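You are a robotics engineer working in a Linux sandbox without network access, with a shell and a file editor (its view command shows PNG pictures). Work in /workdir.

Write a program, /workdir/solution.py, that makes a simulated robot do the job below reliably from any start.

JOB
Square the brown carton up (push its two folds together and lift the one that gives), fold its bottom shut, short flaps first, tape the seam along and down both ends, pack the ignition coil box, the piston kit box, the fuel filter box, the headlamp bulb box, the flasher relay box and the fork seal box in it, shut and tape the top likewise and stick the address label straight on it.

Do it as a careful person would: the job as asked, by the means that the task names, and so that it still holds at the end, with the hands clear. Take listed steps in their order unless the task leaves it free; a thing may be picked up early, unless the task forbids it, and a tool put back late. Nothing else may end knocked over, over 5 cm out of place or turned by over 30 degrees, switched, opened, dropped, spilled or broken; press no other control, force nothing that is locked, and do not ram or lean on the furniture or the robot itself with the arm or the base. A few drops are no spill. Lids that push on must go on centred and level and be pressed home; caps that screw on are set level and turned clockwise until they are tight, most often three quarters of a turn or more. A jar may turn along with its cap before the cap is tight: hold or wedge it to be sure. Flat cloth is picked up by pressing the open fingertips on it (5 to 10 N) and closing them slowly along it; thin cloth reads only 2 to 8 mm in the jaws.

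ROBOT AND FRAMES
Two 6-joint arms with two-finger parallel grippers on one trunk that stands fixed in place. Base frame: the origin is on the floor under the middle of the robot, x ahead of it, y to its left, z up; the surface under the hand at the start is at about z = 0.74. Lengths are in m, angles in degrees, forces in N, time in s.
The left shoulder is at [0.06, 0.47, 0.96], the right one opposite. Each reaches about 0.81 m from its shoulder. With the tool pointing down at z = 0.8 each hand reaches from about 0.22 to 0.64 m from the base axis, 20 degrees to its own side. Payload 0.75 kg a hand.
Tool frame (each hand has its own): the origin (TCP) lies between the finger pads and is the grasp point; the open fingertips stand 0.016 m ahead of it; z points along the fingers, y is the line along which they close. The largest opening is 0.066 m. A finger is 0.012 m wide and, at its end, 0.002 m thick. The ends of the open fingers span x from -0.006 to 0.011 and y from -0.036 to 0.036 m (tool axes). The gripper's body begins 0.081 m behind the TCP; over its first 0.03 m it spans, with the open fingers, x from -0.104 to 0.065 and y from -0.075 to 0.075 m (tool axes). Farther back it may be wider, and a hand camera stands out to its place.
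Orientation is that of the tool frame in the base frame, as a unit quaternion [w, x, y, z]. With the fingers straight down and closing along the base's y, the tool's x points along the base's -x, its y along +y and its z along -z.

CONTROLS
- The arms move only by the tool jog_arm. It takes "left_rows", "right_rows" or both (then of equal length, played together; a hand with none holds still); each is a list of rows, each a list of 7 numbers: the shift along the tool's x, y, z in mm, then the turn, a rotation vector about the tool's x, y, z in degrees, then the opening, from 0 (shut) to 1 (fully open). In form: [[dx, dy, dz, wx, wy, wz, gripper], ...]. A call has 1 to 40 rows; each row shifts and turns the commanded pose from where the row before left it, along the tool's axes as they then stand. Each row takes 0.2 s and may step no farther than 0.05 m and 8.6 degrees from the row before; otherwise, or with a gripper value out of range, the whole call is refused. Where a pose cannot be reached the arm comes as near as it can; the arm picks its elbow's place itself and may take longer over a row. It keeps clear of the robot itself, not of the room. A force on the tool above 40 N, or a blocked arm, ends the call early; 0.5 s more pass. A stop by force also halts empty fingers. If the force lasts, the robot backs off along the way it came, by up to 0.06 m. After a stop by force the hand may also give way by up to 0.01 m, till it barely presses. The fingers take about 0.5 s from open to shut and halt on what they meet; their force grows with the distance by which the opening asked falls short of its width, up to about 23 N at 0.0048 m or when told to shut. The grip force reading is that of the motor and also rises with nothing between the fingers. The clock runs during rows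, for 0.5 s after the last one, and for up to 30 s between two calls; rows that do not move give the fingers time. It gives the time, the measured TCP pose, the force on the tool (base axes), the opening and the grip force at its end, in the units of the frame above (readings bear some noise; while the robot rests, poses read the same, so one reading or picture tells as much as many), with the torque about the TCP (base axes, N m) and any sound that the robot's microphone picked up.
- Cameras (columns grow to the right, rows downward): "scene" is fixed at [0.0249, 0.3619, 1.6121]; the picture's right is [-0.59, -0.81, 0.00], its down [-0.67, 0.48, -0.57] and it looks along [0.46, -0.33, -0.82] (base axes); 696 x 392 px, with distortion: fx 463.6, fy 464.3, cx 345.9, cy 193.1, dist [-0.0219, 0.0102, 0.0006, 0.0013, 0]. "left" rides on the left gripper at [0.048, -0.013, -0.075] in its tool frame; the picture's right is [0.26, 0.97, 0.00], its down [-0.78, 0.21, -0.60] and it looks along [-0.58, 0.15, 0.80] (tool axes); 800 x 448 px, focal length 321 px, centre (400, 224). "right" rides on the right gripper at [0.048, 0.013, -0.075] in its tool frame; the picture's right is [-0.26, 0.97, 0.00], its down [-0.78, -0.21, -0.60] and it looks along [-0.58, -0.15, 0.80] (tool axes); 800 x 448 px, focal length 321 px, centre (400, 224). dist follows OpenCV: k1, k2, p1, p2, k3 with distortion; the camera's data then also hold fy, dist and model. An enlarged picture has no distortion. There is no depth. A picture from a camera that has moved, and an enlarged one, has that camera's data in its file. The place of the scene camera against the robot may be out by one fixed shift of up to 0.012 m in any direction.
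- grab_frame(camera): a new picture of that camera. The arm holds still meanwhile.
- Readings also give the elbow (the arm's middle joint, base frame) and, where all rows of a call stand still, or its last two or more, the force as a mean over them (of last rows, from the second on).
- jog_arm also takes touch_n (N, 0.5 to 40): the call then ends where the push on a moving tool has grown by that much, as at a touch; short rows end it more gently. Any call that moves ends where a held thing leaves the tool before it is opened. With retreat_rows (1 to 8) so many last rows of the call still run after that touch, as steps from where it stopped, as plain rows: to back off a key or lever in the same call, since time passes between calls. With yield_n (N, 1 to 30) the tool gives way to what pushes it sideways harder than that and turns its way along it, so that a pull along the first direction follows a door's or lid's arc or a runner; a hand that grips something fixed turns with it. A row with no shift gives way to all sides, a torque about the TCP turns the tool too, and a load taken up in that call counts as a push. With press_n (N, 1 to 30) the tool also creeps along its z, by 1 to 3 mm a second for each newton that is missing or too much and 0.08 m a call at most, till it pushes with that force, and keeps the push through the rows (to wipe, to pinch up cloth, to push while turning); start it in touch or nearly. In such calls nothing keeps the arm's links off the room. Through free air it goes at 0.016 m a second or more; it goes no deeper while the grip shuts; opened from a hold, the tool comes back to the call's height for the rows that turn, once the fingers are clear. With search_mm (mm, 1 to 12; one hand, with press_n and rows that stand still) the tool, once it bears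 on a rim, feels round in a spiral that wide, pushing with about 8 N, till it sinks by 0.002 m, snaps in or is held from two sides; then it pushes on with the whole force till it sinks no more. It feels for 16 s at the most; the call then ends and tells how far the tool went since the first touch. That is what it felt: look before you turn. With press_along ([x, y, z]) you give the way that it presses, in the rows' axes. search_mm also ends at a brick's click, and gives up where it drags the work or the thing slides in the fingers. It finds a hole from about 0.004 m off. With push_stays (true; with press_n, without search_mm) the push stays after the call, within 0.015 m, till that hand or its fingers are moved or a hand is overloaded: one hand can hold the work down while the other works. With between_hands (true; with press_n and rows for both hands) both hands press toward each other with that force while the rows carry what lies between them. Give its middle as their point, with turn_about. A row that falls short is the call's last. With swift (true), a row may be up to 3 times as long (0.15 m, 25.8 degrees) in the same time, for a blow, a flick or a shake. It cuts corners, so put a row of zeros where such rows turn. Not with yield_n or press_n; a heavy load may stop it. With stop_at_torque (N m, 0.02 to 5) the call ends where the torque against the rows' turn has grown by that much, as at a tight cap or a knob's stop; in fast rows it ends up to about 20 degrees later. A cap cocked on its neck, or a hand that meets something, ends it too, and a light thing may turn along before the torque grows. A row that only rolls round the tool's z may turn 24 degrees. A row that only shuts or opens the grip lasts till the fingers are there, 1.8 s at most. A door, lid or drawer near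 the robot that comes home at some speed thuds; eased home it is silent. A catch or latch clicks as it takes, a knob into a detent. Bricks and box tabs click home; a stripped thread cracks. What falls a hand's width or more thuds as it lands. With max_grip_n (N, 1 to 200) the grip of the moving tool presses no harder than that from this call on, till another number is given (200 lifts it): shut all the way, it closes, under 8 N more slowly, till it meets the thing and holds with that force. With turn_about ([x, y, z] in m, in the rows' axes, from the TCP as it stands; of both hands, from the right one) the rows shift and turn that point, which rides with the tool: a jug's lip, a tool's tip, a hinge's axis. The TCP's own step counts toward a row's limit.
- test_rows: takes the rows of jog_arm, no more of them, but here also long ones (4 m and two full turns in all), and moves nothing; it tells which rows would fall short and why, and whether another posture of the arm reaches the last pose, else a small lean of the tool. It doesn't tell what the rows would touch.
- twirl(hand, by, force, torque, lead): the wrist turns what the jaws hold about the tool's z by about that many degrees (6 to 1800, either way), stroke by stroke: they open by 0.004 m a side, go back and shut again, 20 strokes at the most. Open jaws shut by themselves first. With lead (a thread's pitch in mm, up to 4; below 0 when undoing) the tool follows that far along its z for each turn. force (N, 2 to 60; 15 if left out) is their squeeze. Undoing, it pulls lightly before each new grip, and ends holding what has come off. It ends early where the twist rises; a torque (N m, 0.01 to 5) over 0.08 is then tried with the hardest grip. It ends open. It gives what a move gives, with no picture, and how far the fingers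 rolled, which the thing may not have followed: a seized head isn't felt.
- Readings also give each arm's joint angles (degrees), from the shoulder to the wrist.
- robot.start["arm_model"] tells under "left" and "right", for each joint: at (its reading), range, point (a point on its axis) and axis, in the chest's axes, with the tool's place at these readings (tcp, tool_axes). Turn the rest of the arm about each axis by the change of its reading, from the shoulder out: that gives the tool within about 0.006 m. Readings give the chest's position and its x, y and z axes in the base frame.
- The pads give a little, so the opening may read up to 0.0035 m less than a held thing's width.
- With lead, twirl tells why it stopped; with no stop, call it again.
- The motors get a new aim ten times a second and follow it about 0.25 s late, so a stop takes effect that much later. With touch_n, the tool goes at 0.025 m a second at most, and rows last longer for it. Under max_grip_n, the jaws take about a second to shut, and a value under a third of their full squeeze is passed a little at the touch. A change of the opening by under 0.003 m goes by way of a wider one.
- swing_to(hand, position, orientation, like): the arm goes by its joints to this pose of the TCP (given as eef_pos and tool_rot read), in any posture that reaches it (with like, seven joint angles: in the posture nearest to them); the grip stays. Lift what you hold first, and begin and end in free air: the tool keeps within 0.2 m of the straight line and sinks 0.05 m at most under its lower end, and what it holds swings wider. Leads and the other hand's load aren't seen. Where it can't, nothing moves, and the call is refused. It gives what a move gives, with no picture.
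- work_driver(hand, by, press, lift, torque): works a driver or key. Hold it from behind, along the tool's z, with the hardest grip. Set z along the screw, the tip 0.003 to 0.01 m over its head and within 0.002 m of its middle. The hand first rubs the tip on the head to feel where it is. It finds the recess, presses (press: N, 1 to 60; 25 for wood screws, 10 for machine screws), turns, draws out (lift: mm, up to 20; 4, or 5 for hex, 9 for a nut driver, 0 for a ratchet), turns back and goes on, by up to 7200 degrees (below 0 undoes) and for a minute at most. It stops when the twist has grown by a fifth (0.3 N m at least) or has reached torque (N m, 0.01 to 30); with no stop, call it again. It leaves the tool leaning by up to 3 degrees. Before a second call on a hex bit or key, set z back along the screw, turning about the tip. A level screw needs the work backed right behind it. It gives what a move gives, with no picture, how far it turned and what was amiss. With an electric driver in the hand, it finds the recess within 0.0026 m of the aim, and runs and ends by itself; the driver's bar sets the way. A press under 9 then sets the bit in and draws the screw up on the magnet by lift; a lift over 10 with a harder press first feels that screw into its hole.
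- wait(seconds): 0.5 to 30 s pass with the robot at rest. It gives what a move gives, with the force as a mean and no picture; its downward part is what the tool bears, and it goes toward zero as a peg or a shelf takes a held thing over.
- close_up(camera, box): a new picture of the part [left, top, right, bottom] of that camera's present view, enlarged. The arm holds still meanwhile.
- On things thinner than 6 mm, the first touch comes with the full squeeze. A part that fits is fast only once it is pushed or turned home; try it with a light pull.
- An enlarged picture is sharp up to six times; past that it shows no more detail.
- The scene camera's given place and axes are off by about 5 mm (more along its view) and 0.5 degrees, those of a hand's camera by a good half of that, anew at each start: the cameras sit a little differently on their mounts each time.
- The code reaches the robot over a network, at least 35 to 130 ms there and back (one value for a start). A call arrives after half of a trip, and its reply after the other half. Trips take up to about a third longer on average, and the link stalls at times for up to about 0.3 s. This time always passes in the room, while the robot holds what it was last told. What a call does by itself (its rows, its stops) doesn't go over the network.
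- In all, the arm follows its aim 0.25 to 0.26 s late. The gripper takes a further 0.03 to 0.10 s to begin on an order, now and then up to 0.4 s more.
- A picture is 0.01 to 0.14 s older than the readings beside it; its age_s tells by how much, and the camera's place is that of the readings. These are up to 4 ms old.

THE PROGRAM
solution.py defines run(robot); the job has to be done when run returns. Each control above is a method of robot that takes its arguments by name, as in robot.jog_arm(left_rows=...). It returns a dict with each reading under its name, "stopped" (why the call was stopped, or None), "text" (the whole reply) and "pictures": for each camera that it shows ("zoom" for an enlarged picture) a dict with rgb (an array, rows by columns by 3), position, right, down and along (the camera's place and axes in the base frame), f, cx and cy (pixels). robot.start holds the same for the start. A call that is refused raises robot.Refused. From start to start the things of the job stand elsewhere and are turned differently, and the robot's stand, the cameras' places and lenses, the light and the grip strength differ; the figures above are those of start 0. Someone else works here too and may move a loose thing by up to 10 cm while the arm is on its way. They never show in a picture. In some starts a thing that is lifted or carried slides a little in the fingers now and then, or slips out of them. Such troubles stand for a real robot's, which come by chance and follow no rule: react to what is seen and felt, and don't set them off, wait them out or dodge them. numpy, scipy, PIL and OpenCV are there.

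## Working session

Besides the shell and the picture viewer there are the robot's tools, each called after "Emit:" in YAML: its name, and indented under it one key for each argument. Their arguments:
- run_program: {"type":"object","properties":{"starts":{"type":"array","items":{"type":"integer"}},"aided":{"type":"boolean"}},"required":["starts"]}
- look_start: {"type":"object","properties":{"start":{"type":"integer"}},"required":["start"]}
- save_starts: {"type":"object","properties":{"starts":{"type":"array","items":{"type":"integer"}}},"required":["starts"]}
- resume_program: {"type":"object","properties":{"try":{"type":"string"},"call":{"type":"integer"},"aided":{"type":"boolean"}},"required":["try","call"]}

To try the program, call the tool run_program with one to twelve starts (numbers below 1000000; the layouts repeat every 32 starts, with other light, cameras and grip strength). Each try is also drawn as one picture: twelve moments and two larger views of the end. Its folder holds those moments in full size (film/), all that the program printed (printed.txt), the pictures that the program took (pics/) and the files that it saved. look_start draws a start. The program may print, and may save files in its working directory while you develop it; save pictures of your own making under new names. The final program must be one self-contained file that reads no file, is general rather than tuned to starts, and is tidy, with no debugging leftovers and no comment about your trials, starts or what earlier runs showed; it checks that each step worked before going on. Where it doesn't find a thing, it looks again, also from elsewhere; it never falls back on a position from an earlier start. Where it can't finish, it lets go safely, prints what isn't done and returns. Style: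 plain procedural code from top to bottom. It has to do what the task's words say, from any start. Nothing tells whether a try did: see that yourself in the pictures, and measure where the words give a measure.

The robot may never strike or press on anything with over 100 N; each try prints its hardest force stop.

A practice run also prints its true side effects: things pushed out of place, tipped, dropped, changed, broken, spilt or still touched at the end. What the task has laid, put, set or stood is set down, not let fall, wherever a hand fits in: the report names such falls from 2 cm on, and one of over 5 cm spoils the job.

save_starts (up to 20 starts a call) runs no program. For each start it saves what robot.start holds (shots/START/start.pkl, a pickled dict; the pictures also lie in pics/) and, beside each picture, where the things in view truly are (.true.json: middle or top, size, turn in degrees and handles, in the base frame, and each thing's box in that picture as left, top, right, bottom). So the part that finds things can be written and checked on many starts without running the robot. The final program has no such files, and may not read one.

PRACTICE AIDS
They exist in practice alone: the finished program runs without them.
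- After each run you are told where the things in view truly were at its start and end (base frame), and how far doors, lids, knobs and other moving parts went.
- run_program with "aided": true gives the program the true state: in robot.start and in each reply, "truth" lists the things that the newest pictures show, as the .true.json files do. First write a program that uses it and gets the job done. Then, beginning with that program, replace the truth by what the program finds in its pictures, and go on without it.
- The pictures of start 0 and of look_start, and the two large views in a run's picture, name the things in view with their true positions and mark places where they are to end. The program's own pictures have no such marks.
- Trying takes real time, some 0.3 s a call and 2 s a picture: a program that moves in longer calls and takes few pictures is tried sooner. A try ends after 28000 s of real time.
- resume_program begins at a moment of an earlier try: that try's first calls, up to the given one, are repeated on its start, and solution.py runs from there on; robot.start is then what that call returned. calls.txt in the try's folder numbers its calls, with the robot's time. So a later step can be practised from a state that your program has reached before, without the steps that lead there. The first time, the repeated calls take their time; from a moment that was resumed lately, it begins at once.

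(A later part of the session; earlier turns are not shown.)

Emit:
run_program:
  starts: [3,4,6,7,10,12,17,18]
  aided: true

```text
start 3: the program ran to its end; ended at 1248 s after 752 calls; force stops 0; side effects: none; picture: runs/081_start3/film.png
truly, at the start (base frame, m): brown carton middle [0.426, 0.034, 0.742], turned -91.0 degrees; ignition coil box middle [0.537, 0.35, 0.764], turned -94.0 degrees; brown carton inside top [0.382, 0.035, 0.818], turned -91.0 degrees; piston kit box middle [0.353, 0.382, 0.765], turned -92.0 degrees; fuel filter box middle [0.444, 0.37, 0.762], turned -99.0 degrees; headlamp bulb box middle [0.433, 0.26, 0.763], turned -93.0 degrees; flasher relay box middle [0.526, 0.241, 0.763], turned -100.0 degrees; fork seal box middle [0.342, 0.276, 0.756], turned -98.0 degrees; address label middle [0.415, -0.481, 0.815], turned -84.0 degrees; brown carton back bottom flap middle [0.334, -0.113, 0.751], turned to 0.0 degrees (shut 90.0, open 0.0); brown carton right bottom flap middle [0.337, -0.149, 0.744], turned to -0.0 degrees (shut 90.0, open 0.0); brown carton front bottom flap middle [0.338, 0.036, 0.742], turned to 0.0 degrees (shut 90.0, open 0.0); brown carton left bottom flap middle [0.342, 0.071, 0.748], turned to 0.0 degrees (shut 90.0, open 0.0); brown carton back wall middle [0.423, -0.116, 0.751], turned to 178.0 degrees (shut 90.0, open 0.0); order tray middle [0.438, 0.315, 0.746], turned -96.0 degrees; new pad pin middle [0.537, 0.508, 0.766], turned 35.0 degrees
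truly, at the end (base frame, m): brown carton middle [0.435, 0.014, 0.792], turned -36.0 degrees; address label middle [0.366, -0.072, 0.845], turned -127.0 degrees; brown carton left top flap middle [0.334, -0.005, 0.839], turned to 89.9 degrees (shut 90.0, open 0.0); brown carton front top flap middle [0.413, -0.017, 0.843], turned to 90.3 degrees (shut 90.0, open 0.0); brown carton left wall middle [0.302, 0.016, 0.792], turned to 87.4 degrees (shut 90.0, open 0.0); brown carton back top flap middle [0.373, -0.083, 0.843], turned to 90.0 degrees (shut 90.0, open 0.0); brown carton right top flap middle [0.451, -0.094, 0.839], turned to 89.9 degrees (shut 90.0, open 0.0); brown carton back wall middle [0.35, -0.114, 0.792], turned to 92.6 degrees (shut 90.0, open 0.0); red tape gun middle [0.42, -0.33, 0.769], turned -1.0 degrees; brown carton right wall middle [0.483, -0.115, 0.792], turned to 87.4 degrees (shut 90.0, open 0.0); brown carton front bottom flap middle [0.413, -0.017, 0.742], turned to 90.0 degrees (shut 90.0, open 0.0); label feeder middle [0.441, -0.478, 0.777], turned -84.0 degrees; order tray middle [0.438, 0.315, 0.746], turned -96.0 degrees
truly, parts that move: brown carton back bottom flap turns from 90 (shut) to 0 (open) degrees: 0 at the start, -1.7 to 90.3 on the way, 90 at the end; brown carton right bottom flap turns from 90 (shut) to 0 (open) degrees: -0 at the start, -0.1 to 128 on the way, 89.7 at the end; brown carton front bottom flap turns from 90 (shut) to 0 (open) degrees: 0 at the start, -0.9 to 90.4 on the way, 90 at the end; brown carton left bottom flap turns from 90 (shut) to 0 (open) degrees: 0 at the start, 0 to 132.5 on the way, 89.7 at the end; brown carton back wall turns from 90 (shut) to 0 (open) degrees: 178 at the start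, 45.6 to 178 on the way, 92.6 at the end; brown carton left wall turns from 90 (shut) to 0 (open) degrees: 2 at the start, 2 to 89.9 on the way, 87.4 at the end; brown carton left top flap turns from 90 (shut) to 0 (open) degrees: 0 at the start, 0 to 129.8 on the way, 89.9 at the end; brown carton front top flap turns from 90 (shut) to 0 (open) degrees: 0 at the start, -0.3 to 90.3 on the way, 90.3 at the end

start 4: the program ran to its end; ended at 1170 s after 563 calls; force stops 0; side effects: none; picture: runs/081_start4/film.png
truly, at the start (base frame, m): brown carton middle [0.435, 0.054, 0.742], turned -103.0 degrees; ignition coil box middle [0.588, 0.358, 0.764], turned -87.0 degrees; brown carton inside top [0.391, 0.064, 0.818], turned -103.0 degrees; piston kit box middle [0.401, 0.369, 0.765], turned -85.0 degrees; fuel filter box middle [0.493, 0.367, 0.762], turned -92.0 degrees; headlamp bulb box middle [0.494, 0.257, 0.763], turned -86.0 degrees; flasher relay box middle [0.589, 0.248, 0.763], turned -93.0 degrees; fork seal box middle [0.402, 0.263, 0.756], turned -91.0 degrees; address label middle [0.55, -0.464, 0.815], turned -94.0 degrees; order tray middle [0.494, 0.312, 0.746], turned -89.0 degrees; brown carton back bottom flap middle [0.315, -0.072, 0.751], turned to 0.0 degrees (shut 90.0, open 0.0); new pad pin middle [0.537, 0.508, 0.766], turned 35.0 degrees; brown carton back wall middle [0.402, -0.092, 0.751], turned to 178.0 degrees (shut 90.0, open 0.0); brown carton front bottom flap middle [0.348, 0.074, 0.742], turned to 0.0 degrees (shut 90.0, open 0.0); brown carton left bottom flap middle [0.36, 0.107, 0.748], turned to 0.0 degrees (shut 90.0, open 0.0); new brake pad middle [0.6, 0.485, 0.783], turned -90.0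 degrees
truly, at the end (base frame, m): ignition coil box middle [0.588, 0.36, 0.764], turned -87.0 degrees; brown carton inside top [0.391, 0.064, 0.818], turned -103.0 degrees; piston kit box middle [0.402, 0.374, 0.765], turned -84.0 degrees; fuel filter box middle [0.493, 0.369, 0.762], turned -91.0 degrees; headlamp bulb box middle [0.499, 0.263, 0.763], turned -86.0 degrees; flasher relay box middle [0.589, 0.249, 0.763], turned -95.0 degrees; fork seal box middle [0.408, 0.268, 0.756], turned -89.0 degrees; address label middle [0.55, -0.464, 0.815], turned -94.0 degrees; order tray middle [0.494, 0.312, 0.746], turned -89.0 degrees; brown carton left bottom flap middle [0.36, 0.107, 0.748], turned to 0.0 degrees (shut 90.0, open 0.0); brown carton left wall middle [0.442, 0.089, 0.748], turned to 2.0 degrees (shut 90.0, open 0.0); brown carton front bottom flap middle [0.348, 0.074, 0.742], turned to 0.0 degrees (shut 90.0, open 0.0); brown carton left top flap middle [0.525, 0.07, 0.748], turned to 0.0 degrees (shut 90.0, open 0.0); brown carton front top flap middle [0.521, 0.035, 0.742], turned to 0.0 degrees (shut 90.0, open 0.0); new pad pin middle [0.537, 0.508, 0.766], turned 35.0 degrees; new brake pad middle [0.6, 0.485, 0.783], turned -90.0 degrees
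truly, parts that move: brown carton back bottom flap turns from 90 (shut) to 0 (open) degrees: 0 at the start, 0 to 0 on the way, 0 at the end; brown carton back wall turns from 90 (shut) to 0 (open) degrees: 178 at the start, 178 to 178 on the way, 178 at the end; brown carton front bottom flap turns from 90 (shut) to 0 (open) degrees: 0 at the start, 0 to 0 on the way, 0 at the end; brown carton left bottom flap turns from 90 (shut) to 0 (open) degrees: 0 at the start, 0 to 0 on the way, 0 at the end; brown carton left wall turns from 90 (shut) to 0 (open) degrees: 2 at the start, 2 to 2 on the way, 2 at the end; brown carton left top flap turns from 90 (shut) to 0 (open) degrees: 0 at the start, 0 to 0 on the way, 0 at the end; brown carton front top flap turns from 90 (shut) to 0 (open) degrees: 0 at the start, 0 to 0 on the way, 0 at the end; brown carton back top flap turns from 90 (shut) to 0 (open) degrees: 0 at the start, 0 to 0 on the way, 0 at the end

start 6: the program ran to its end; ended at 1238 s after 754 calls; force stops 0; side effects: none; picture: runs/081_start6/film.png
truly, at the start (base frame, m): brown carton middle [0.46, 0.05, 0.742], turned -90.0 degrees; ignition coil box middle [0.584, 0.342, 0.764], turned -92.0 degrees; brown carton inside top [0.415, 0.05, 0.818], turned -90.0 degrees; piston kit box middle [0.399, 0.369, 0.765], turned -90.0 degrees; fuel filter box middle [0.49, 0.359, 0.762], turned -97.0 degrees; headlamp bulb box middle [0.482, 0.249, 0.763], turned -91.0 degrees; flasher relay box middle [0.576, 0.232, 0.763], turned -98.0 degrees; fork seal box middle [0.391, 0.263, 0.756], turned -96.0 degrees; address label middle [0.493, -0.467, 0.815], turned -81.0 degrees; brown carton back bottom flap middle [0.371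, -0.1, 0.751], turned to 0.0 degrees (shut 90.0, open 0.0); brown carton front bottom flap middle [0.371, 0.05, 0.742], turned to 0.0 degrees (shut 90.0, open 0.0); brown carton back wall middle [0.46, -0.1, 0.751], turned to 178.0 degrees (shut 90.0, open 0.0); brown carton left bottom flap middle [0.375, 0.085, 0.748], turned to 0.0 degrees (shut 90.0, open 0.0); brown carton left wall middle [0.46, 0.085, 0.748], turned to 2.0 degrees (shut 90.0, open 0.0); brown carton back top flap middle [0.549, -0.1, 0.751], turned to 0.0 degrees (shut 90.0, open 0.0); brown carton front top flap middle [0.549, 0.05, 0.742], turned to 0.0 degrees (shut 90.0, open 0.0)
truly, at the end (base frame, m): brown carton middle [0.429, 0.013, 0.792], turned -35.0 degrees; address label middle [0.366, -0.072, 0.845], turned -126.0 degrees; brown carton left top flap middle [0.328, -0.008, 0.839], turned to 89.9 degrees (shut 90.0, open 0.0); brown carton front top flap middle [0.407, -0.018, 0.843], turned to 90.3 degrees (shut 90.0, open 0.0); brown carton left wall middle [0.296, 0.013, 0.792], turned to 87.6 degrees (shut 90.0, open 0.0); brown carton back top flap middle [0.367, -0.085, 0.843], turned to 90.0 degrees (shut 90.0, open 0.0); brown carton right top flap middle [0.446, -0.095, 0.839], turned to 90.0 degrees (shut 90.0, open 0.0); brown carton back wall middle [0.345, -0.116, 0.792], turned to 92.4 degrees (shut 90.0, open 0.0); red tape gun middle [0.43, -0.276, 0.769], turned -2.0 degrees; brown carton right wall middle [0.478, -0.116, 0.792], turned to 87.6 degrees (shut 90.0, open 0.0); label feeder middle [0.519, -0.463, 0.777], turned -81.0 degrees; order tray middle [0.486, 0.306, 0.746], turned -94.0 degrees
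truly, parts that move: brown carton back bottom flap turns from 90 (shut) to 0 (open) degrees: 0 at the start, -1.7 to 90.3 on the way, 89.9 at the end; brown carton front bottom flap turns from 90 (shut) to 0 (open) degrees: 0 at the start, -0.2 to 90.5 on the way, 90 at the end; brown carton back wall turns from 90 (shut) to 0 (open) degrees: 178 at the start, 45 to 178 on the way, 92.4 at the end; brown carton left bottom flap turns from 90 (shut) to 0 (open) degrees: 0 at the start, -0.2 to 130.8 on the way, 89.7 at the end; brown carton left wall turns from 90 (shut) to 0 (open) degrees: 2 at the start, 2 to 91 on the way, 87.6 at the end; brown carton back top flap turns from 90 (shut) to 0 (open) degrees: 0 at the start, -2.4 to 90.3 on the way, 90 at the end; brown carton front top flap turns from 90 (shut) to 0 (open) degrees: 0 at the start, 0 to 90.4 on the way, 90.3 at the end; brown carton left top flap turns from 90 (shut) to 0 (open) degrees: 0 at the start, 0 to 127.5 on the way, 89.9 at the end

start 7: the program ran to its end; ended at 1949 s after 1002 calls; force stops 0; side effects: none; picture: runs/081_start7/film.png
truly, at the start (base frame, m): brown carton middle [0.46, 0.05, 0.742], turned -90.0 degrees; ignition coil box middle [0.546, 0.339, 0.764], turned -91.0 degrees; brown carton inside top [0.415, 0.05, 0.818], turned -90.0 degrees; piston kit box middle [0.36, 0.362, 0.765], turned -89.0 degrees; fuel filter box middle [0.452, 0.354, 0.762], turned -96.0 degrees; headlamp bulb box middle [0.446, 0.244, 0.763], turned -90.0 degrees; flasher relay box middle [0.54, 0.229, 0.763], turned -97.0 degrees; fork seal box middle [0.355, 0.256, 0.756], turned -95.0 degrees; address label middle [0.474, -0.482, 0.815], turned -76.0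 degrees; order tray middle [0.449, 0.299, 0.746], turned -93.0 degrees; new pad pin middle [0.537, 0.508, 0.766], turned 35.0 degrees; brown carton left wall middle [0.46, 0.085, 0.748], turned to 2.0 degrees (shut 90.0, open 0.0); brown carton left bottom flap middle [0.375, 0.085, 0.748], turned to 0.0 degrees (shut 90.0, open 0.0); new brake pad middle [0.6, 0.485, 0.783], turned -90.0 degrees; brown carton left top flap middle [0.545, 0.085, 0.748], turned to 0.0 degrees (shut 90.0, open 0.0); pad holder middle [0.575, 0.51, 0.753], turned -90.0 degrees
truly, at the end (base frame, m): brown carton middle [0.46, 0.05, 0.742], turned -90.0 degrees; ignition coil box middle [0.546, 0.339, 0.764], turned -91.0 degrees; brown carton inside top [0.415, 0.05, 0.818], turned -90.0 degrees; piston kit box middle [0.36, 0.362, 0.765], turned -89.0 degrees; fuel filter box middle [0.479, 0.34, 0.762], turned -94.0 degrees; headlamp bulb box middle [0.446, 0.244, 0.763], turned -90.0 degrees; flasher relay box middle [0.54, 0.229, 0.763], turned -97.0 degrees; fork seal box middle [0.352, 0.26, 0.756], turned -95.0 degrees; address label middle [0.474, -0.482, 0.815], turned -76.0 degrees; order tray middle [0.449, 0.299, 0.746], turned -93.0 degrees; brown carton left bottom flap middle [0.375, 0.085, 0.748], turned to 0.0 degrees (shut 90.0, open 0.0); brown carton left wall middle [0.46, 0.085, 0.748], turned to 2.0 degrees (shut 90.0, open 0.0); brown carton front bottom flap middle [0.371, 0.05, 0.742], turned to 0.0 degrees (shut 90.0, open 0.0); brown carton left top flap middle [0.545, 0.085, 0.748], turned to 0.0 degrees (shut 90.0, open 0.0); brown carton front top flap middle [0.549, 0.05, 0.742], turned to 0.0 degrees (shut 90.0, open 0.0); new pad pin middle [0.537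, 0.508, 0.766], turned 35.0 degrees
truly, parts that move: brown carton left wall turns from 90 (shut) to 0 (open) degrees: 2 at the start, 2 to 2 on the way, 2 at the end; brown carton left bottom flap turns from 90 (shut) to 0 (open) degrees: 0 at the start, 0 to 0 on the way, 0 at the end; brown carton left top flap turns from 90 (shut) to 0 (open) degrees: 0 at the start, 0 to 0 on the way, 0 at the end; brown carton back bottom flap turns from 90 (shut) to 0 (open) degrees: 0 at the start, 0 to 0 on the way, 0 at the end; brown carton front bottom flap turns from 90 (shut) to 0 (open) degrees: 0 at the start, 0 to 0 on the way, 0 at the end; brown carton back wall turns from 90 (shut) to 0 (open) degrees: 178 at the start, 178 to 178 on the way, 178 at the end; brown carton back top flap turns from 90 (shut) to 0 (open) degrees: 0 at the start, 0 to 0 on the way, 0 at the end; brown carton front top flap turns from 90 (shut) to 0 (open) degrees: 0 at the start, 0 to 0 on the way, 0 at the end

start 10: the program ran to its end; ended at 460 s after 246 calls; force stops 0; side effects: post carton back bottom is still touched; post carton front bottom is still touched; picture: runs/081_start10/film.png
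truly, at the start (base frame, m): brown carton middle [0.418, 0.053, 0.742], turned -94.0 degrees; ignition coil box middle [0.593, 0.349, 0.764], turned -93.0 degrees; brown carton inside top [0.374, 0.056, 0.818], turned -94.0 degrees; piston kit box middle [0.408, 0.378, 0.765], turned -91.0 degrees; fuel filter box middle [0.5, 0.367, 0.762], turned -98.0 degrees; headlamp bulb box middle [0.49, 0.257, 0.763], turned -92.0 degrees; flasher relay box middle [0.584, 0.239, 0.763], turned -99.0 degrees; fork seal box middle [0.399, 0.273, 0.756], turned -97.0 degrees; address label middle [0.465, -0.482, 0.815], turned -71.0 degrees; brown carton back bottom flap middle [0.32, -0.091, 0.751], turned to 0.0 degrees (shut 90.0, open 0.0); brown carton front bottom flap middle [0.33, 0.059, 0.742], turned to 0.0 degrees (shut 90.0, open 0.0); brown carton left bottom flap middle [0.336, 0.094, 0.748], turned to 0.0 degrees (shut 90.0, open 0.0); brown carton back wall middle [0.409, -0.096, 0.751], turned to 178.0 degrees (shut 90.0, open 0.0); brown carton left wall middle [0.421, 0.088, 0.748], turned to 2.0 degrees (shut 90.0, open 0.0); order tray middle [0.495, 0.312, 0.746], turned -95.0 degrees; brown carton back top flap middle [0.497, -0.102, 0.751], turned to 0.0 degrees (shut 90.0, open 0.0)
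truly, at the end (base frame, m): brown carton middle [0.437, 0.004, 0.866], turned 147.0 degrees; ignition coil box middle [0.593, 0.349, 0.764], turned -93.0 degrees; brown carton inside top [0.395, -0.061, 0.911], turned 147.0 degrees; piston kit box middle [0.408, 0.378, 0.765], turned -91.0 degrees; fuel filter box middle [0.5, 0.367, 0.762], turned -98.0 degrees; headlamp bulb box middle [0.49, 0.258, 0.763], turned -92.0 degrees; flasher relay box middle [0.584, 0.244, 0.763], turned -96.0 degrees; fork seal box middle [0.399, 0.273, 0.756], turned -97.0 degrees; address label middle [0.465, -0.482, 0.815], turned -71.0 degrees; brown carton right bottom flap middle [0.33, -0.02, 0.913], turned to 90.0 degrees (shut 90.0, open 0.0); brown carton right wall middle [0.299, 0.002, 0.866], turned to 87.7 degrees (shut 90.0, open 0.0); brown carton front bottom flap middle [0.416, -0.028, 0.917], turned to 90.3 degrees (shut 90.0, open 0.0); brown carton back bottom flap middle [0.369, -0.09, 0.917], turned to 90.3 degrees (shut 90.0, open 0.0); brown carton back wall middle [0.348, -0.122, 0.866], turned to 92.3 degrees (shut 90.0, open 0.0); brown carton left bottom flap middle [0.455, -0.098, 0.913], turned to 90.0 degrees (shut 90.0, open 0.0); brown carton right top flap middle [0.299, 0.002, 0.781], turned to -0.0 degrees (shut 90.0, open 0.0)
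truly, parts that move: brown carton back bottom flap turns from 90 (shut) to 0 (open) degrees: 0 at the start, -1.7 to 90.3 on the way, 90.3 at the end; brown carton front bottom flap turns from 90 (shut) to 0 (open) degrees: 0 at the start, -0.4 to 90.5 on the way, 90.3 at the end; brown carton left bottom flap turns from 90 (shut) to 0 (open) degrees: 0 at the start, 0 to 134.5 on the way, 90 at the end; brown carton back wall turns from 90 (shut) to 0 (open) degrees: 178 at the start, 45.3 to 178 on the way, 92.3 at the end; brown carton left wall turns from 90 (shut) to 0 (open) degrees: 2 at the start, 2 to 90.3 on the way, 87.7 at the end; brown carton back top flap turns from 90 (shut) to 0 (open) degrees: 0 at the start, -1 to 0 on the way, -1 at the end; brown carton left top flap turns from 90 (shut) to 0 (open) degrees: 0 at the start, 0 to 1.4 on the way, 1.2 at the end; brown carton front top flap turns from 90 (shut) to 0 (open) degrees: 0 at the start, 0 to 0 on the way, 0 at the end
crashed Slipped('a thing has slipped out of the fingers')

start 12: the program ran to its end; ended at 1267 s after 755 calls; force stops 0; side effects: none; picture: runs/081_start12/film.png
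truly, at the start (base frame, m): brown carton middle [0.463, -0.002, 0.742], turned -100.0 degrees; ignition coil box middle [0.57, 0.303, 0.764], turned -88.0 degrees; brown carton inside top [0.419, 0.006, 0.818], turned -100.0 degrees; piston kit box middle [0.383, 0.316, 0.765], turned -86.0 degrees; fuel filter box middle [0.475, 0.313, 0.762], turned -93.0 degrees; headlamp bulb box middle [0.475, 0.203, 0.763], turned -87.0 degrees; flasher relay box middle [0.57, 0.193, 0.763], turned -94.0 degrees; fork seal box middle [0.383, 0.21, 0.756], turned -92.0 degrees; address label middle [0.484, -0.515, 0.815], turned -90.0 degrees; brown carton back bottom flap middle [0.349, -0.134, 0.751], turned to 0.0 degrees (shut 90.0, open 0.0); brown carton back wall middle [0.437, -0.15, 0.751], turned to 178.0 degrees (shut 90.0, open 0.0); brown carton front bottom flap middle [0.376, 0.013, 0.742], turned to 0.0 degrees (shut 90.0, open 0.0); brown carton left bottom flap middle [0.386, 0.047, 0.748], turned to 0.0 degrees (shut 90.0, open 0.0); brown carton left wall middle [0.469, 0.032, 0.748], turned to 2.0 degrees (shut 90.0, open 0.0); brown carton back top flap middle [0.524, -0.165, 0.751], turned to 0.0 degrees (shut 90.0, open 0.0); order tray middle [0.475, 0.258, 0.746], turned -90.0 degrees
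truly, at the end (base frame, m): brown carton middle [0.432, 0.018, 0.792], turned -35.0 degrees; address label middle [0.368, -0.065, 0.845], turned -125.0 degrees; brown carton left top flap middle [0.331, -0.004, 0.839], turned to 89.9 degrees (shut 90.0, open 0.0); brown carton front top flap middle [0.41, -0.013, 0.843], turned to 90.3 degrees (shut 90.0, open 0.0); brown carton left wall middle [0.298, 0.017, 0.792], turned to 87.8 degrees (shut 90.0, open 0.0); brown carton back top flap middle [0.371, -0.08, 0.843], turned to 90.0 degrees (shut 90.0, open 0.0); brown carton right top flap middle [0.45, -0.09, 0.839], turned to 89.9 degrees (shut 90.0, open 0.0); brown carton back wall middle [0.349, -0.111, 0.792], turned to 92.2 degrees (shut 90.0, open 0.0); brown carton right wall middle [0.483, -0.11, 0.792], turned to 87.8 degrees (shut 90.0, open 0.0); red tape gun middle [0.459, -0.361, 0.769], turned 0.0 degrees; order tray middle [0.476, 0.271, 0.746], turned -91.0 degrees; label feeder middle [0.51, -0.515, 0.777], turned -90.0 degrees
truly, parts that move: brown carton back bottom flap turns from 90 (shut) to 0 (open) degrees: 0 at the start, -1.7 to 90.3 on the way, 90 at the end; brown carton back wall turns from 90 (shut) to 0 (open) degrees: 178 at the start, 45 to 178 on the way, 92.2 at the end; brown carton front bottom flap turns from 90 (shut) to 0 (open) degrees: 0 at the start, -1.9 to 90.4 on the way, 90 at the end; brown carton left bottom flap turns from 90 (shut) to 0 (open) degrees: 0 at the start, 0 to 132.7 on the way, 89.7 at the end; brown carton left wall turns from 90 (shut) to 0 (open) degrees: 2 at the start, 2 to 91.1 on the way, 87.8 at the end; brown carton back top flap turns from 90 (shut) to 0 (open) degrees: 0 at the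 start, -1.7 to 90.3 on the way, 90 at the end; brown carton left top flap turns from 90 (shut) to 0 (open) degrees: 0 at the start, 0 to 129.1 on the way, 89.9 at the end; brown carton front top flap turns from 90 (shut) to 0 (open) degrees: 0 at the start, -1.5 to 90.3 on the way, 90.3 at the end

start 17: the program ran to its end; ended at 1141 s after 585 calls; force stops 0; side effects: none; picture: runs/081_start17/film.png
truly, at the start (base frame, m): brown carton middle [0.46, 0.05, 0.742], turned -90.0 degrees; ignition coil box middle [0.329, 0.421, 0.764], turned 1.0 degrees; brown carton inside top [0.415, 0.05, 0.818], turned -90.0 degrees; piston kit box middle [0.312, 0.234, 0.765], turned 3.0 degrees; fuel filter box middle [0.317, 0.326, 0.762], turned -4.0 degrees; headlamp bulb box middle [0.427, 0.324, 0.763], turned 2.0 degrees; flasher relay box middle [0.439, 0.419, 0.763], turned -5.0 degrees; fork seal box middle [0.418, 0.232, 0.756], turned -3.0 degrees; address label middle [0.411, -0.466, 0.815], turned -88.0 degrees; order tray middle [0.372, 0.325, 0.746], turned -1.0 degrees; brown carton back bottom flap middle [0.371, -0.1, 0.751], turned to 0.0 degrees (shut 90.0, open 0.0); brown carton front bottom flap middle [0.371, 0.05, 0.742], turned to 0.0 degrees (shut 90.0, open 0.0); new pad pin middle [0.537, 0.508, 0.766], turned 35.0 degrees; brown carton left bottom flap middle [0.375, 0.085, 0.748], turned to 0.0 degrees (shut 90.0, open 0.0); brown carton back wall middle [0.46, -0.1, 0.751], turned to 178.0 degrees (shut 90.0, open 0.0); new brake pad middle [0.6, 0.485, 0.783], turned -90.0 degrees
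truly, at the end (base frame, m): brown carton middle [0.46, 0.05, 0.742], turned -90.0 degrees; ignition coil box middle [0.323, 0.427, 0.764], turned 3.0 degrees; brown carton inside top [0.415, 0.05, 0.818], turned -90.0 degrees; piston kit box middle [0.305, 0.265, 0.765], turned 5.0 degrees; headlamp bulb box middle [0.421, 0.327, 0.763], turned 2.0 degrees; flasher relay box middle [0.432, 0.423, 0.763], turned -6.0 degrees; fork seal box middle [0.414, 0.238, 0.756], turned -3.0 degrees; address label middle [0.411, -0.466, 0.815], turned -88.0 degrees; order tray middle [0.372, 0.325, 0.746], turned -1.0 degrees; brown carton left wall middle [0.46, 0.085, 0.748], turned to 2.0 degrees (shut 90.0, open 0.0); brown carton left bottom flap middle [0.375, 0.085, 0.748], turned to 0.0 degrees (shut 90.0, open 0.0); brown carton left top flap middle [0.545, 0.085, 0.748], turned to 0.0 degrees (shut 90.0, open 0.0); brown carton front bottom flap middle [0.371, 0.05, 0.742], turned to 0.0 degrees (shut 90.0, open 0.0); brown carton front top flap middle [0.549, 0.05, 0.742], turned to 0.0 degrees (shut 90.0, open 0.0); new pad pin middle [0.537, 0.508, 0.766], turned 35.0 degrees; new brake pad middle [0.6, 0.485, 0.783], turned -90.0 degrees
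truly, parts that move: brown carton back bottom flap turns from 90 (shut) to 0 (open) degrees: 0 at the start, 0 to 0 on the way, 0 at the end; brown carton front bottom flap turns from 90 (shut) to 0 (open) degrees: 0 at the start, 0 to 0 on the way, 0 at the end; brown carton left bottom flap turns from 90 (shut) to 0 (open) degrees: 0 at the start, 0 to 0 on the way, 0 at the end; brown carton back wall turns from 90 (shut) to 0 (open) degrees: 178 at the start, 178 to 178 on the way, 178 at the end; brown carton left wall turns from 90 (shut) to 0 (open) degrees: 2 at the start, 2 to 2 on the way, 2 at the end; brown carton left top flap turns from 90 (shut) to 0 (open) degrees: 0 at the start, 0 to 0 on the way, 0 at the end; brown carton back top flap turns from 90 (shut) to 0 (open) degrees: 0 at the start, 0 to 0 on the way, 0 at the end; brown carton front top flap turns from 90 (shut) to 0 (open) degrees: 0 at the start, 0 to 0 on the way, 0 at the end

start 18: the program ran to its end; ended at 1257 s after 758 calls; force stops 0; side effects: none; picture: runs/081_start18/film.png
truly, at the start (base frame, m): brown carton middle [0.46, 0.05, 0.742], turned -90.0 degrees; ignition coil box middle [0.513, 0.343, 0.764], turned -88.0 degrees; brown carton inside top [0.415, 0.05, 0.818], turned -90.0 degrees; piston kit box middle [0.326, 0.355, 0.765], turned -86.0 degrees; fuel filter box middle [0.418, 0.352, 0.762], turned -93.0 degrees; headlamp bulb box middle [0.418, 0.242, 0.763], turned -87.0 degrees; flasher relay box middle [0.513, 0.233, 0.763], turned -94.0 degrees; fork seal box middle [0.326, 0.249, 0.756], turned -92.0 degrees; address label middle [0.434, -0.483, 0.815], turned -72.0 degrees; order tray middle [0.418, 0.297, 0.746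], turned -90.0 degrees; brown carton back bottom flap middle [0.371, -0.1, 0.751], turned to 0.0 degrees (shut 90.0, open 0.0); brown carton front bottom flap middle [0.371, 0.05, 0.742], turned to 0.0 degrees (shut 90.0, open 0.0); brown carton left bottom flap middle [0.375, 0.085, 0.748], turned to 0.0 degrees (shut 90.0, open 0.0); brown carton left wall middle [0.46, 0.085, 0.748], turned to 2.0 degrees (shut 90.0, open 0.0); brown carton back wall middle [0.46, -0.1, 0.751], turned to 178.0 degrees (shut 90.0, open 0.0); brown carton left top flap middle [0.545, 0.085, 0.748], turned to 0.0 degrees (shut 90.0, open 0.0)
truly, at the end (base frame, m): brown carton middle [0.433, 0.011, 0.792], turned -37.0 degrees; address label middle [0.365, -0.073, 0.845], turned -128.0 degrees; brown carton left top flap middle [0.33, -0.007, 0.839], turned to 89.9 degrees (shut 90.0, open 0.0); brown carton front top flap middle [0.41, -0.02, 0.843], turned to 90.3 degrees (shut 90.0, open 0.0); brown carton left wall middle [0.299, 0.014, 0.792], turned to 88.2 degrees (shut 90.0, open 0.0); brown carton back top flap middle [0.367, -0.084, 0.843], turned to 89.9 degrees (shut 90.0, open 0.0); brown carton right top flap middle [0.447, -0.097, 0.839], turned to 89.9 degrees (shut 90.0, open 0.0); brown carton back wall middle [0.344, -0.115, 0.792], turned to 91.8 degrees (shut 90.0, open 0.0); red tape gun middle [0.445, -0.275, 0.769], turned -9.0 degrees; brown carton right wall middle [0.478, -0.119, 0.792], turned to 88.2 degrees (shut 90.0, open 0.0); label feeder middle [0.459, -0.476, 0.777], turned -72.0 degrees; order tray middle [0.418, 0.3, 0.746], turned -89.0 degrees
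truly, parts that move: brown carton back bottom flap turns from 90 (shut) to 0 (open) degrees: 0 at the start, -2 to 90.3 on the way, 90 at the end; brown carton front bottom flap turns from 90 (shut) to 0 (open) degrees: 0 at the start, -1.5 to 90.5 on the way, 90 at the end; brown carton left bottom flap turns from 90 (shut) to 0 (open) degrees: 0 at the start, 0 to 131.7 on the way, 89.7 at the end; brown carton left wall turns from 90 (shut) to 0 (open) degrees: 2 at the start, 2 to 135 on the way, 88.2 at the end; brown carton back wall turns from 90 (shut) to 0 (open) degrees: 178 at the start, 45 to 178 on the way, 91.8 at the end; brown carton left top flap turns from 90 (shut) to 0 (open) degrees: 0 at the start, 0 to 124.9 on the way, 89.9 at the end; brown carton front top flap turns from 90 (shut) to 0 (open) degrees: 0 at the start, -0.1 to 90.4 on the way, 90.3 at the end; brown carton back top flap turns from 90 (shut) to 0 (open) degrees: 0 at the start, -3 to 90.3 on the way, 89.9 at the end
```

```bash
cd /workdir && ls runs | tail -12 && wc -l src/*.py && cat exp/e54.py && cat exp/e52.py
```

```text
080_start3
080_start4
080_start6
080_start7
081_start10
081_start12
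081_start17
081_start18
081_start3
081_start4
081_start6
081_start7
   25 src/base0.py
  129 src/calib.py
   76 src/carton.py
  130 src/dev.py
  109 src/find.py
   11 src/geom.py
   87 src/kin.py
   56 src/label.py
  276 src/move.py
  162 src/open.py
   93 src/pack.py
  155 src/see.py
   41 src/see0.py
   90 src/shut.py
  181 src/tape.py
    6 src/wrap.py
 1627 total
def job():
    stand_up(*square_up()); checkpoint('stood')
    shut_and_tape()
    turn_over(); checkpoint('turned')
    pack_all()
    shut_and_tape()
    stick_label(); snap()

def where(name):
    snap(); t = truth().get(name)
    if not t: return 'unseen'
    return '%s yaw %s tilt %s z %s' % (t['centre'], t['yaw'], t['tilt'], t.get('foot_top_z'))

def slips():
    S['carton'] = (A(0.39, -0.05, 0.9), turned(EZ, 147)); home = None
    for k in range(6):
        try:
            take_gun(); home = home or S['gun place']; gun_in_hand(); a = S['inhand']
            swing(right=[gun_at(-0.1, 0.04, 0), gun_at(0, 0, 0)], speed=0.7); gun_in_hand(); b = S['inhand']
            move(right=[gun_at(-0.1, 0, 0), gun_at(0.1, 0, 20), gun_at(-0.05, 0, 0)], speed=0.04); gun_in_hand()
            note('GUN', a, '|', b, '|', S['inhand'])
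            S['gun place'] = home; put_gun_back()
        except Slipped:
            note('SLIP gun', pose('right')[0], S['reply']['right_grip_width'], S['reply']['text'][:600], where('red tape gun'))
            carry_nothing('right'); grip(right=1); move(right=shifted(aimed('right'), EZ * 0.04)); note('later', where('red tape gun'))
        except Trouble as e:
            note('TROUBLE', e); break
    carry_nothing('right'); park('right')
    for k in range(3):
        for name in BOXES:
            try:
                take_box(name); up = aimed('left'); t0 = truth().get(name)
                move(left=[shifted(up, A(-0.03, 0, 0.1)), shifted(up, A(-0.05, -0.06, 0.1)), shifted(up, A(-0.03, 0, 0.1)), up], speed=0.06)
                S['tag'] = 'after'; take_picture('left'); t1 = truth().get(name)
                note('BOX', name, t0 and t1 and (((A(*t1['centre']) - t0['centre']) * 1e3).round(), t0['tilt'], t1['tilt']))
                move(left=shifted(up, -EZ * 0.049), speed=0.06); grip(left=min(1, (THINGS[name][2] + 0.015) / 0.066)); move(left=shifted(up, EZ * 0.02), speed=0.1)
            except Slipped:
                note('SLIP', name, pose('left')[0], S['reply']['left_grip_width'], where(name))
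                grip(left=1); move(left=shifted(aimed('left'), EZ * 0.04)); note('later', where(name))
            except Trouble as e:
                note('TROUBLE', e)

def run(robot):
    start_up(robot)
    c = S['seen']['ignition coil box']['centre'][:2]
    if min(np.linalg.norm(A(*c) - p) for p in ((0.329, 0.421), (0.588, 0.358), (0.546, 0.339))) < 0.002: slips()
    else: job()
def run(robot):
    start_up(robot)
    stand_up(*square_up()); checkpoint('stood')
    shut_and_tape()
    turn_over(); checkpoint('turned')
    pack_all()
    shut_and_tape()
    stick_label(); snap()
```

```bash
cd /workdir && for s in 4 7 17; do echo == $s; grep -E 'GUN|BOX|SLIP|later|TROUBLE' runs/081_start$s/log.txt | cut -c1-220 | head -60; done
```

```text
== 4
218 GUN hh[-24   1 -22] incl 46 pry -1 | hh[-23  -3 -22] incl 46 pry -1 | hh[-22  -2 -22] incl 47 pry -1
281 GUN hh[-27   1 -22] incl 46 pry -1 | hh[-24  -2 -22] incl 46 pry -1 | hh[-24  -2 -21] incl 46 pry -1
344 GUN hh[-25   1 -23] incl 46 pry -1 | hh[-23  -3 -23] incl 46 pry -1 | hh[-23  -2 -22] incl 46 pry -1
407 GUN hh[-24   1 -22] incl 45 pry -1 | hh[-22  -2 -22] incl 46 pry -1 | hh[-22  -2 -22] incl 45 pry -1
471 GUN hh[-26   1 -22] incl 46 pry -1 | hh[-24  -2 -22] incl 46 pry -1 | hh[-24  -2 -22] incl 46 pry -1
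534 GUN hh[-24   1 -20] incl 47 pry -1 | hh[-22  -2 -21] incl 47 pry -1 | hh[-22  -2 -21] incl 47 pry -1
588 BOX piston kit box (array([ 1.,  1., -1.]), 0, 0)
621 BOX fuel filter box (array([ 1.,  0., -1.]), 1, 0)
662 BOX flasher relay box (array([ 1.,  0., -1.]), 1, 0)
699 BOX headlamp bulb box (array([1., 0., 1.]), 0, 0)
735 BOX ignition coil box (array([1., 0., 1.]), 0, 0)
768 BOX fork seal box (array([1., 0., 0.]), 0, 0)
801 BOX piston kit box (array([1., 1., 0.]), 1, 0)
839 BOX fuel filter box (array([ 1.,  2., -1.]), 0, 0)
871 BOX flasher relay box (array([ 0.,  0., -1.]), 0, 0)
900 BOX headlamp bulb box (array([ 1.,  0., -4.]), 1, 2)
930 BOX ignition coil box (array([1., 1., 1.]), 0, 0)
958 BOX fork seal box (array([1., 0., 0.]), 0, 0)
992 BOX piston kit box (array([2., 0., 0.]), 0, 1)
1029 BOX fuel filter box (array([ 2.,  1., -1.]), 1, 1)
1062 BOX flasher relay box (array([ 1.,  0., -2.]), 0, 0)
1090 BOX headlamp bulb box (array([ 0.,  0., -2.]), 1, 0)
1137 BOX ignition coil box (array([2., 1., 1.]), 0, 0)
1166 BOX fork seal box (array([ 0.,  0., -1.]), 0, 0)
== 7
218 GUN hh[-26  -6 -20] incl 46 pry -1 | hh[-33   4 -16] incl 44 pry -0 | hh[-33   3 -16] incl 44 pry -0
285 GUN hh[-25  -5 -23] incl 45 pry -0 | hh[-32   4 -19] incl 44 pry -0 | hh[-31   3 -18] incl 45 pry -0
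351 GUN hh[-25  -5 -22] incl 46 pry -0 | hh[-32   4 -18] incl 45 pry 0 | hh[-31   3 -18] incl 45 pry 0
418 GUN hh[-22  -5 -25] incl 44 pry -0 | hh[-30   5 -21] incl 44 pry 0 | hh[-29   4 -21] incl 43 pry 0
485 GUN hh[-22  -5 -25] incl 45 pry -0 | hh[-30   4 -21] incl 44 pry -0 | hh[-29   4 -21] incl 44 pry 0
551 GUN hh[-25  -5 -20] incl 46 pry -1 | hh[-33   5 -16] incl 46 pry 0 | hh[-33   4 -15] incl 46 pry 0
659 TROUBLE the piston kit box cannot be picked up
756 TROUBLE the fuel filter box cannot be picked up
865 TROUBLE the flasher relay box cannot be picked up
940 TROUBLE the headlamp bulb box cannot be picked up
1004 TROUBLE the ignition coil box cannot be picked up
1028 BOX fork seal box (array([ 0., -1.,  0.]), 0, 0)
1117 TROUBLE the piston kit box cannot be picked up
1215 TROUBLE the fuel filter box cannot be picked up
1323 TROUBLE the flasher relay box cannot be picked up
1398 TROUBLE the headlamp bulb box cannot be picked up
1462 TROUBLE the ignition coil box cannot be picked up
1486 BOX fork seal box (array([ 2.,  2., -1.]), 0, 0)
1574 TROUBLE the piston kit box cannot be picked up
1672 TROUBLE the fuel filter box cannot be picked up
1780 TROUBLE the flasher relay box cannot be picked up
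1856 TROUBLE the headlamp bulb box cannot be picked up
1919 TROUBLE the ignition coil box cannot be picked up
1944 BOX fork seal box (array([ 0., -2.,  0.]), 0, 0)
== 17
221 GUN hh[-23  -2 -22] incl 42 pry -0 | hh[-17   2 -23] incl 43 pry -1 | hh[-18   3 -24] incl 43 pry -1
283 GUN hh[-26  -2 -22] incl 43 pry 0 | hh[-14   2 -20] incl 40 pry -2 | hh[-14   3 -22] incl 40 pry -1
345 GUN hh[-21  -2 -22] incl 41 pry -0 | hh[-15   2 -24] incl 41 pry -1 | hh[-15   3 -24] incl 41 pry -1
407 GUN hh[-22  -2 -22] incl 39 pry -1 | hh[-18   2 -23] incl 39 pry -2 | hh[-16   4 -23] incl 40 pry -1
470 GUN hh[-21  -2 -23] incl 37 pry -0 | hh[-16   2 -25] incl 38 pry -1 | hh[-15   3 -26] incl 38 pry -1
532 GUN hh[-20  -2 -24] incl 36 pry -0 | hh[-14   2 -24] incl 37 pry -1 | hh[-14   2 -25] incl 37 pry -1
601 BOX piston kit box (array([ 0.,  0., -3.]), 3, 3)
661 BOX fuel filter box (array([-2.,  0., -6.]), 0, 4)
691 BOX flasher relay box (array([ 0., -1.,  0.]), 1, 1)
721 BOX headlamp bulb box (array([ 0.,  0., -1.]), 0, 0)
750 BOX ignition coil box (array([-1., -1., -2.]), 0, 1)
780 BOX fork seal box (array([ 0., -1., -1.]), 0, 0)
810 BOX piston kit box (array([-1.,  0., -1.]), 0, 0)
840 BOX fuel filter box (array([-2.,  1., -3.]), 0, 0)
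869 BOX flasher relay box (array([ 2., -1.,  1.]), 0, 0)
899 BOX headlamp bulb box (array([ 0., -1., -1.]), 0, 0)
928 BOX ignition coil box (array([-1.,  0., -2.]), 0, 1)
959 BOX fork seal box (array([ 0.,  0., -1.]), 0, 0)
988 BOX piston kit box (array([ 0.,  1., -2.]), 0, 0)
1018 BOX fuel filter box (array([-2.,  0., -1.]), 0, 1)
1048 BOX flasher relay box (array([-1.,  0.,  0.]), 1, 1)
1077 BOX headlamp bulb box (array([ 0.,  0., -1.]), 0, 0)
1107 BOX ignition coil box (array([-2.,  0., -3.]), 0, 1)
1136 BOX fork seal box (array([1., 1., 0.]), 0, 0)
```

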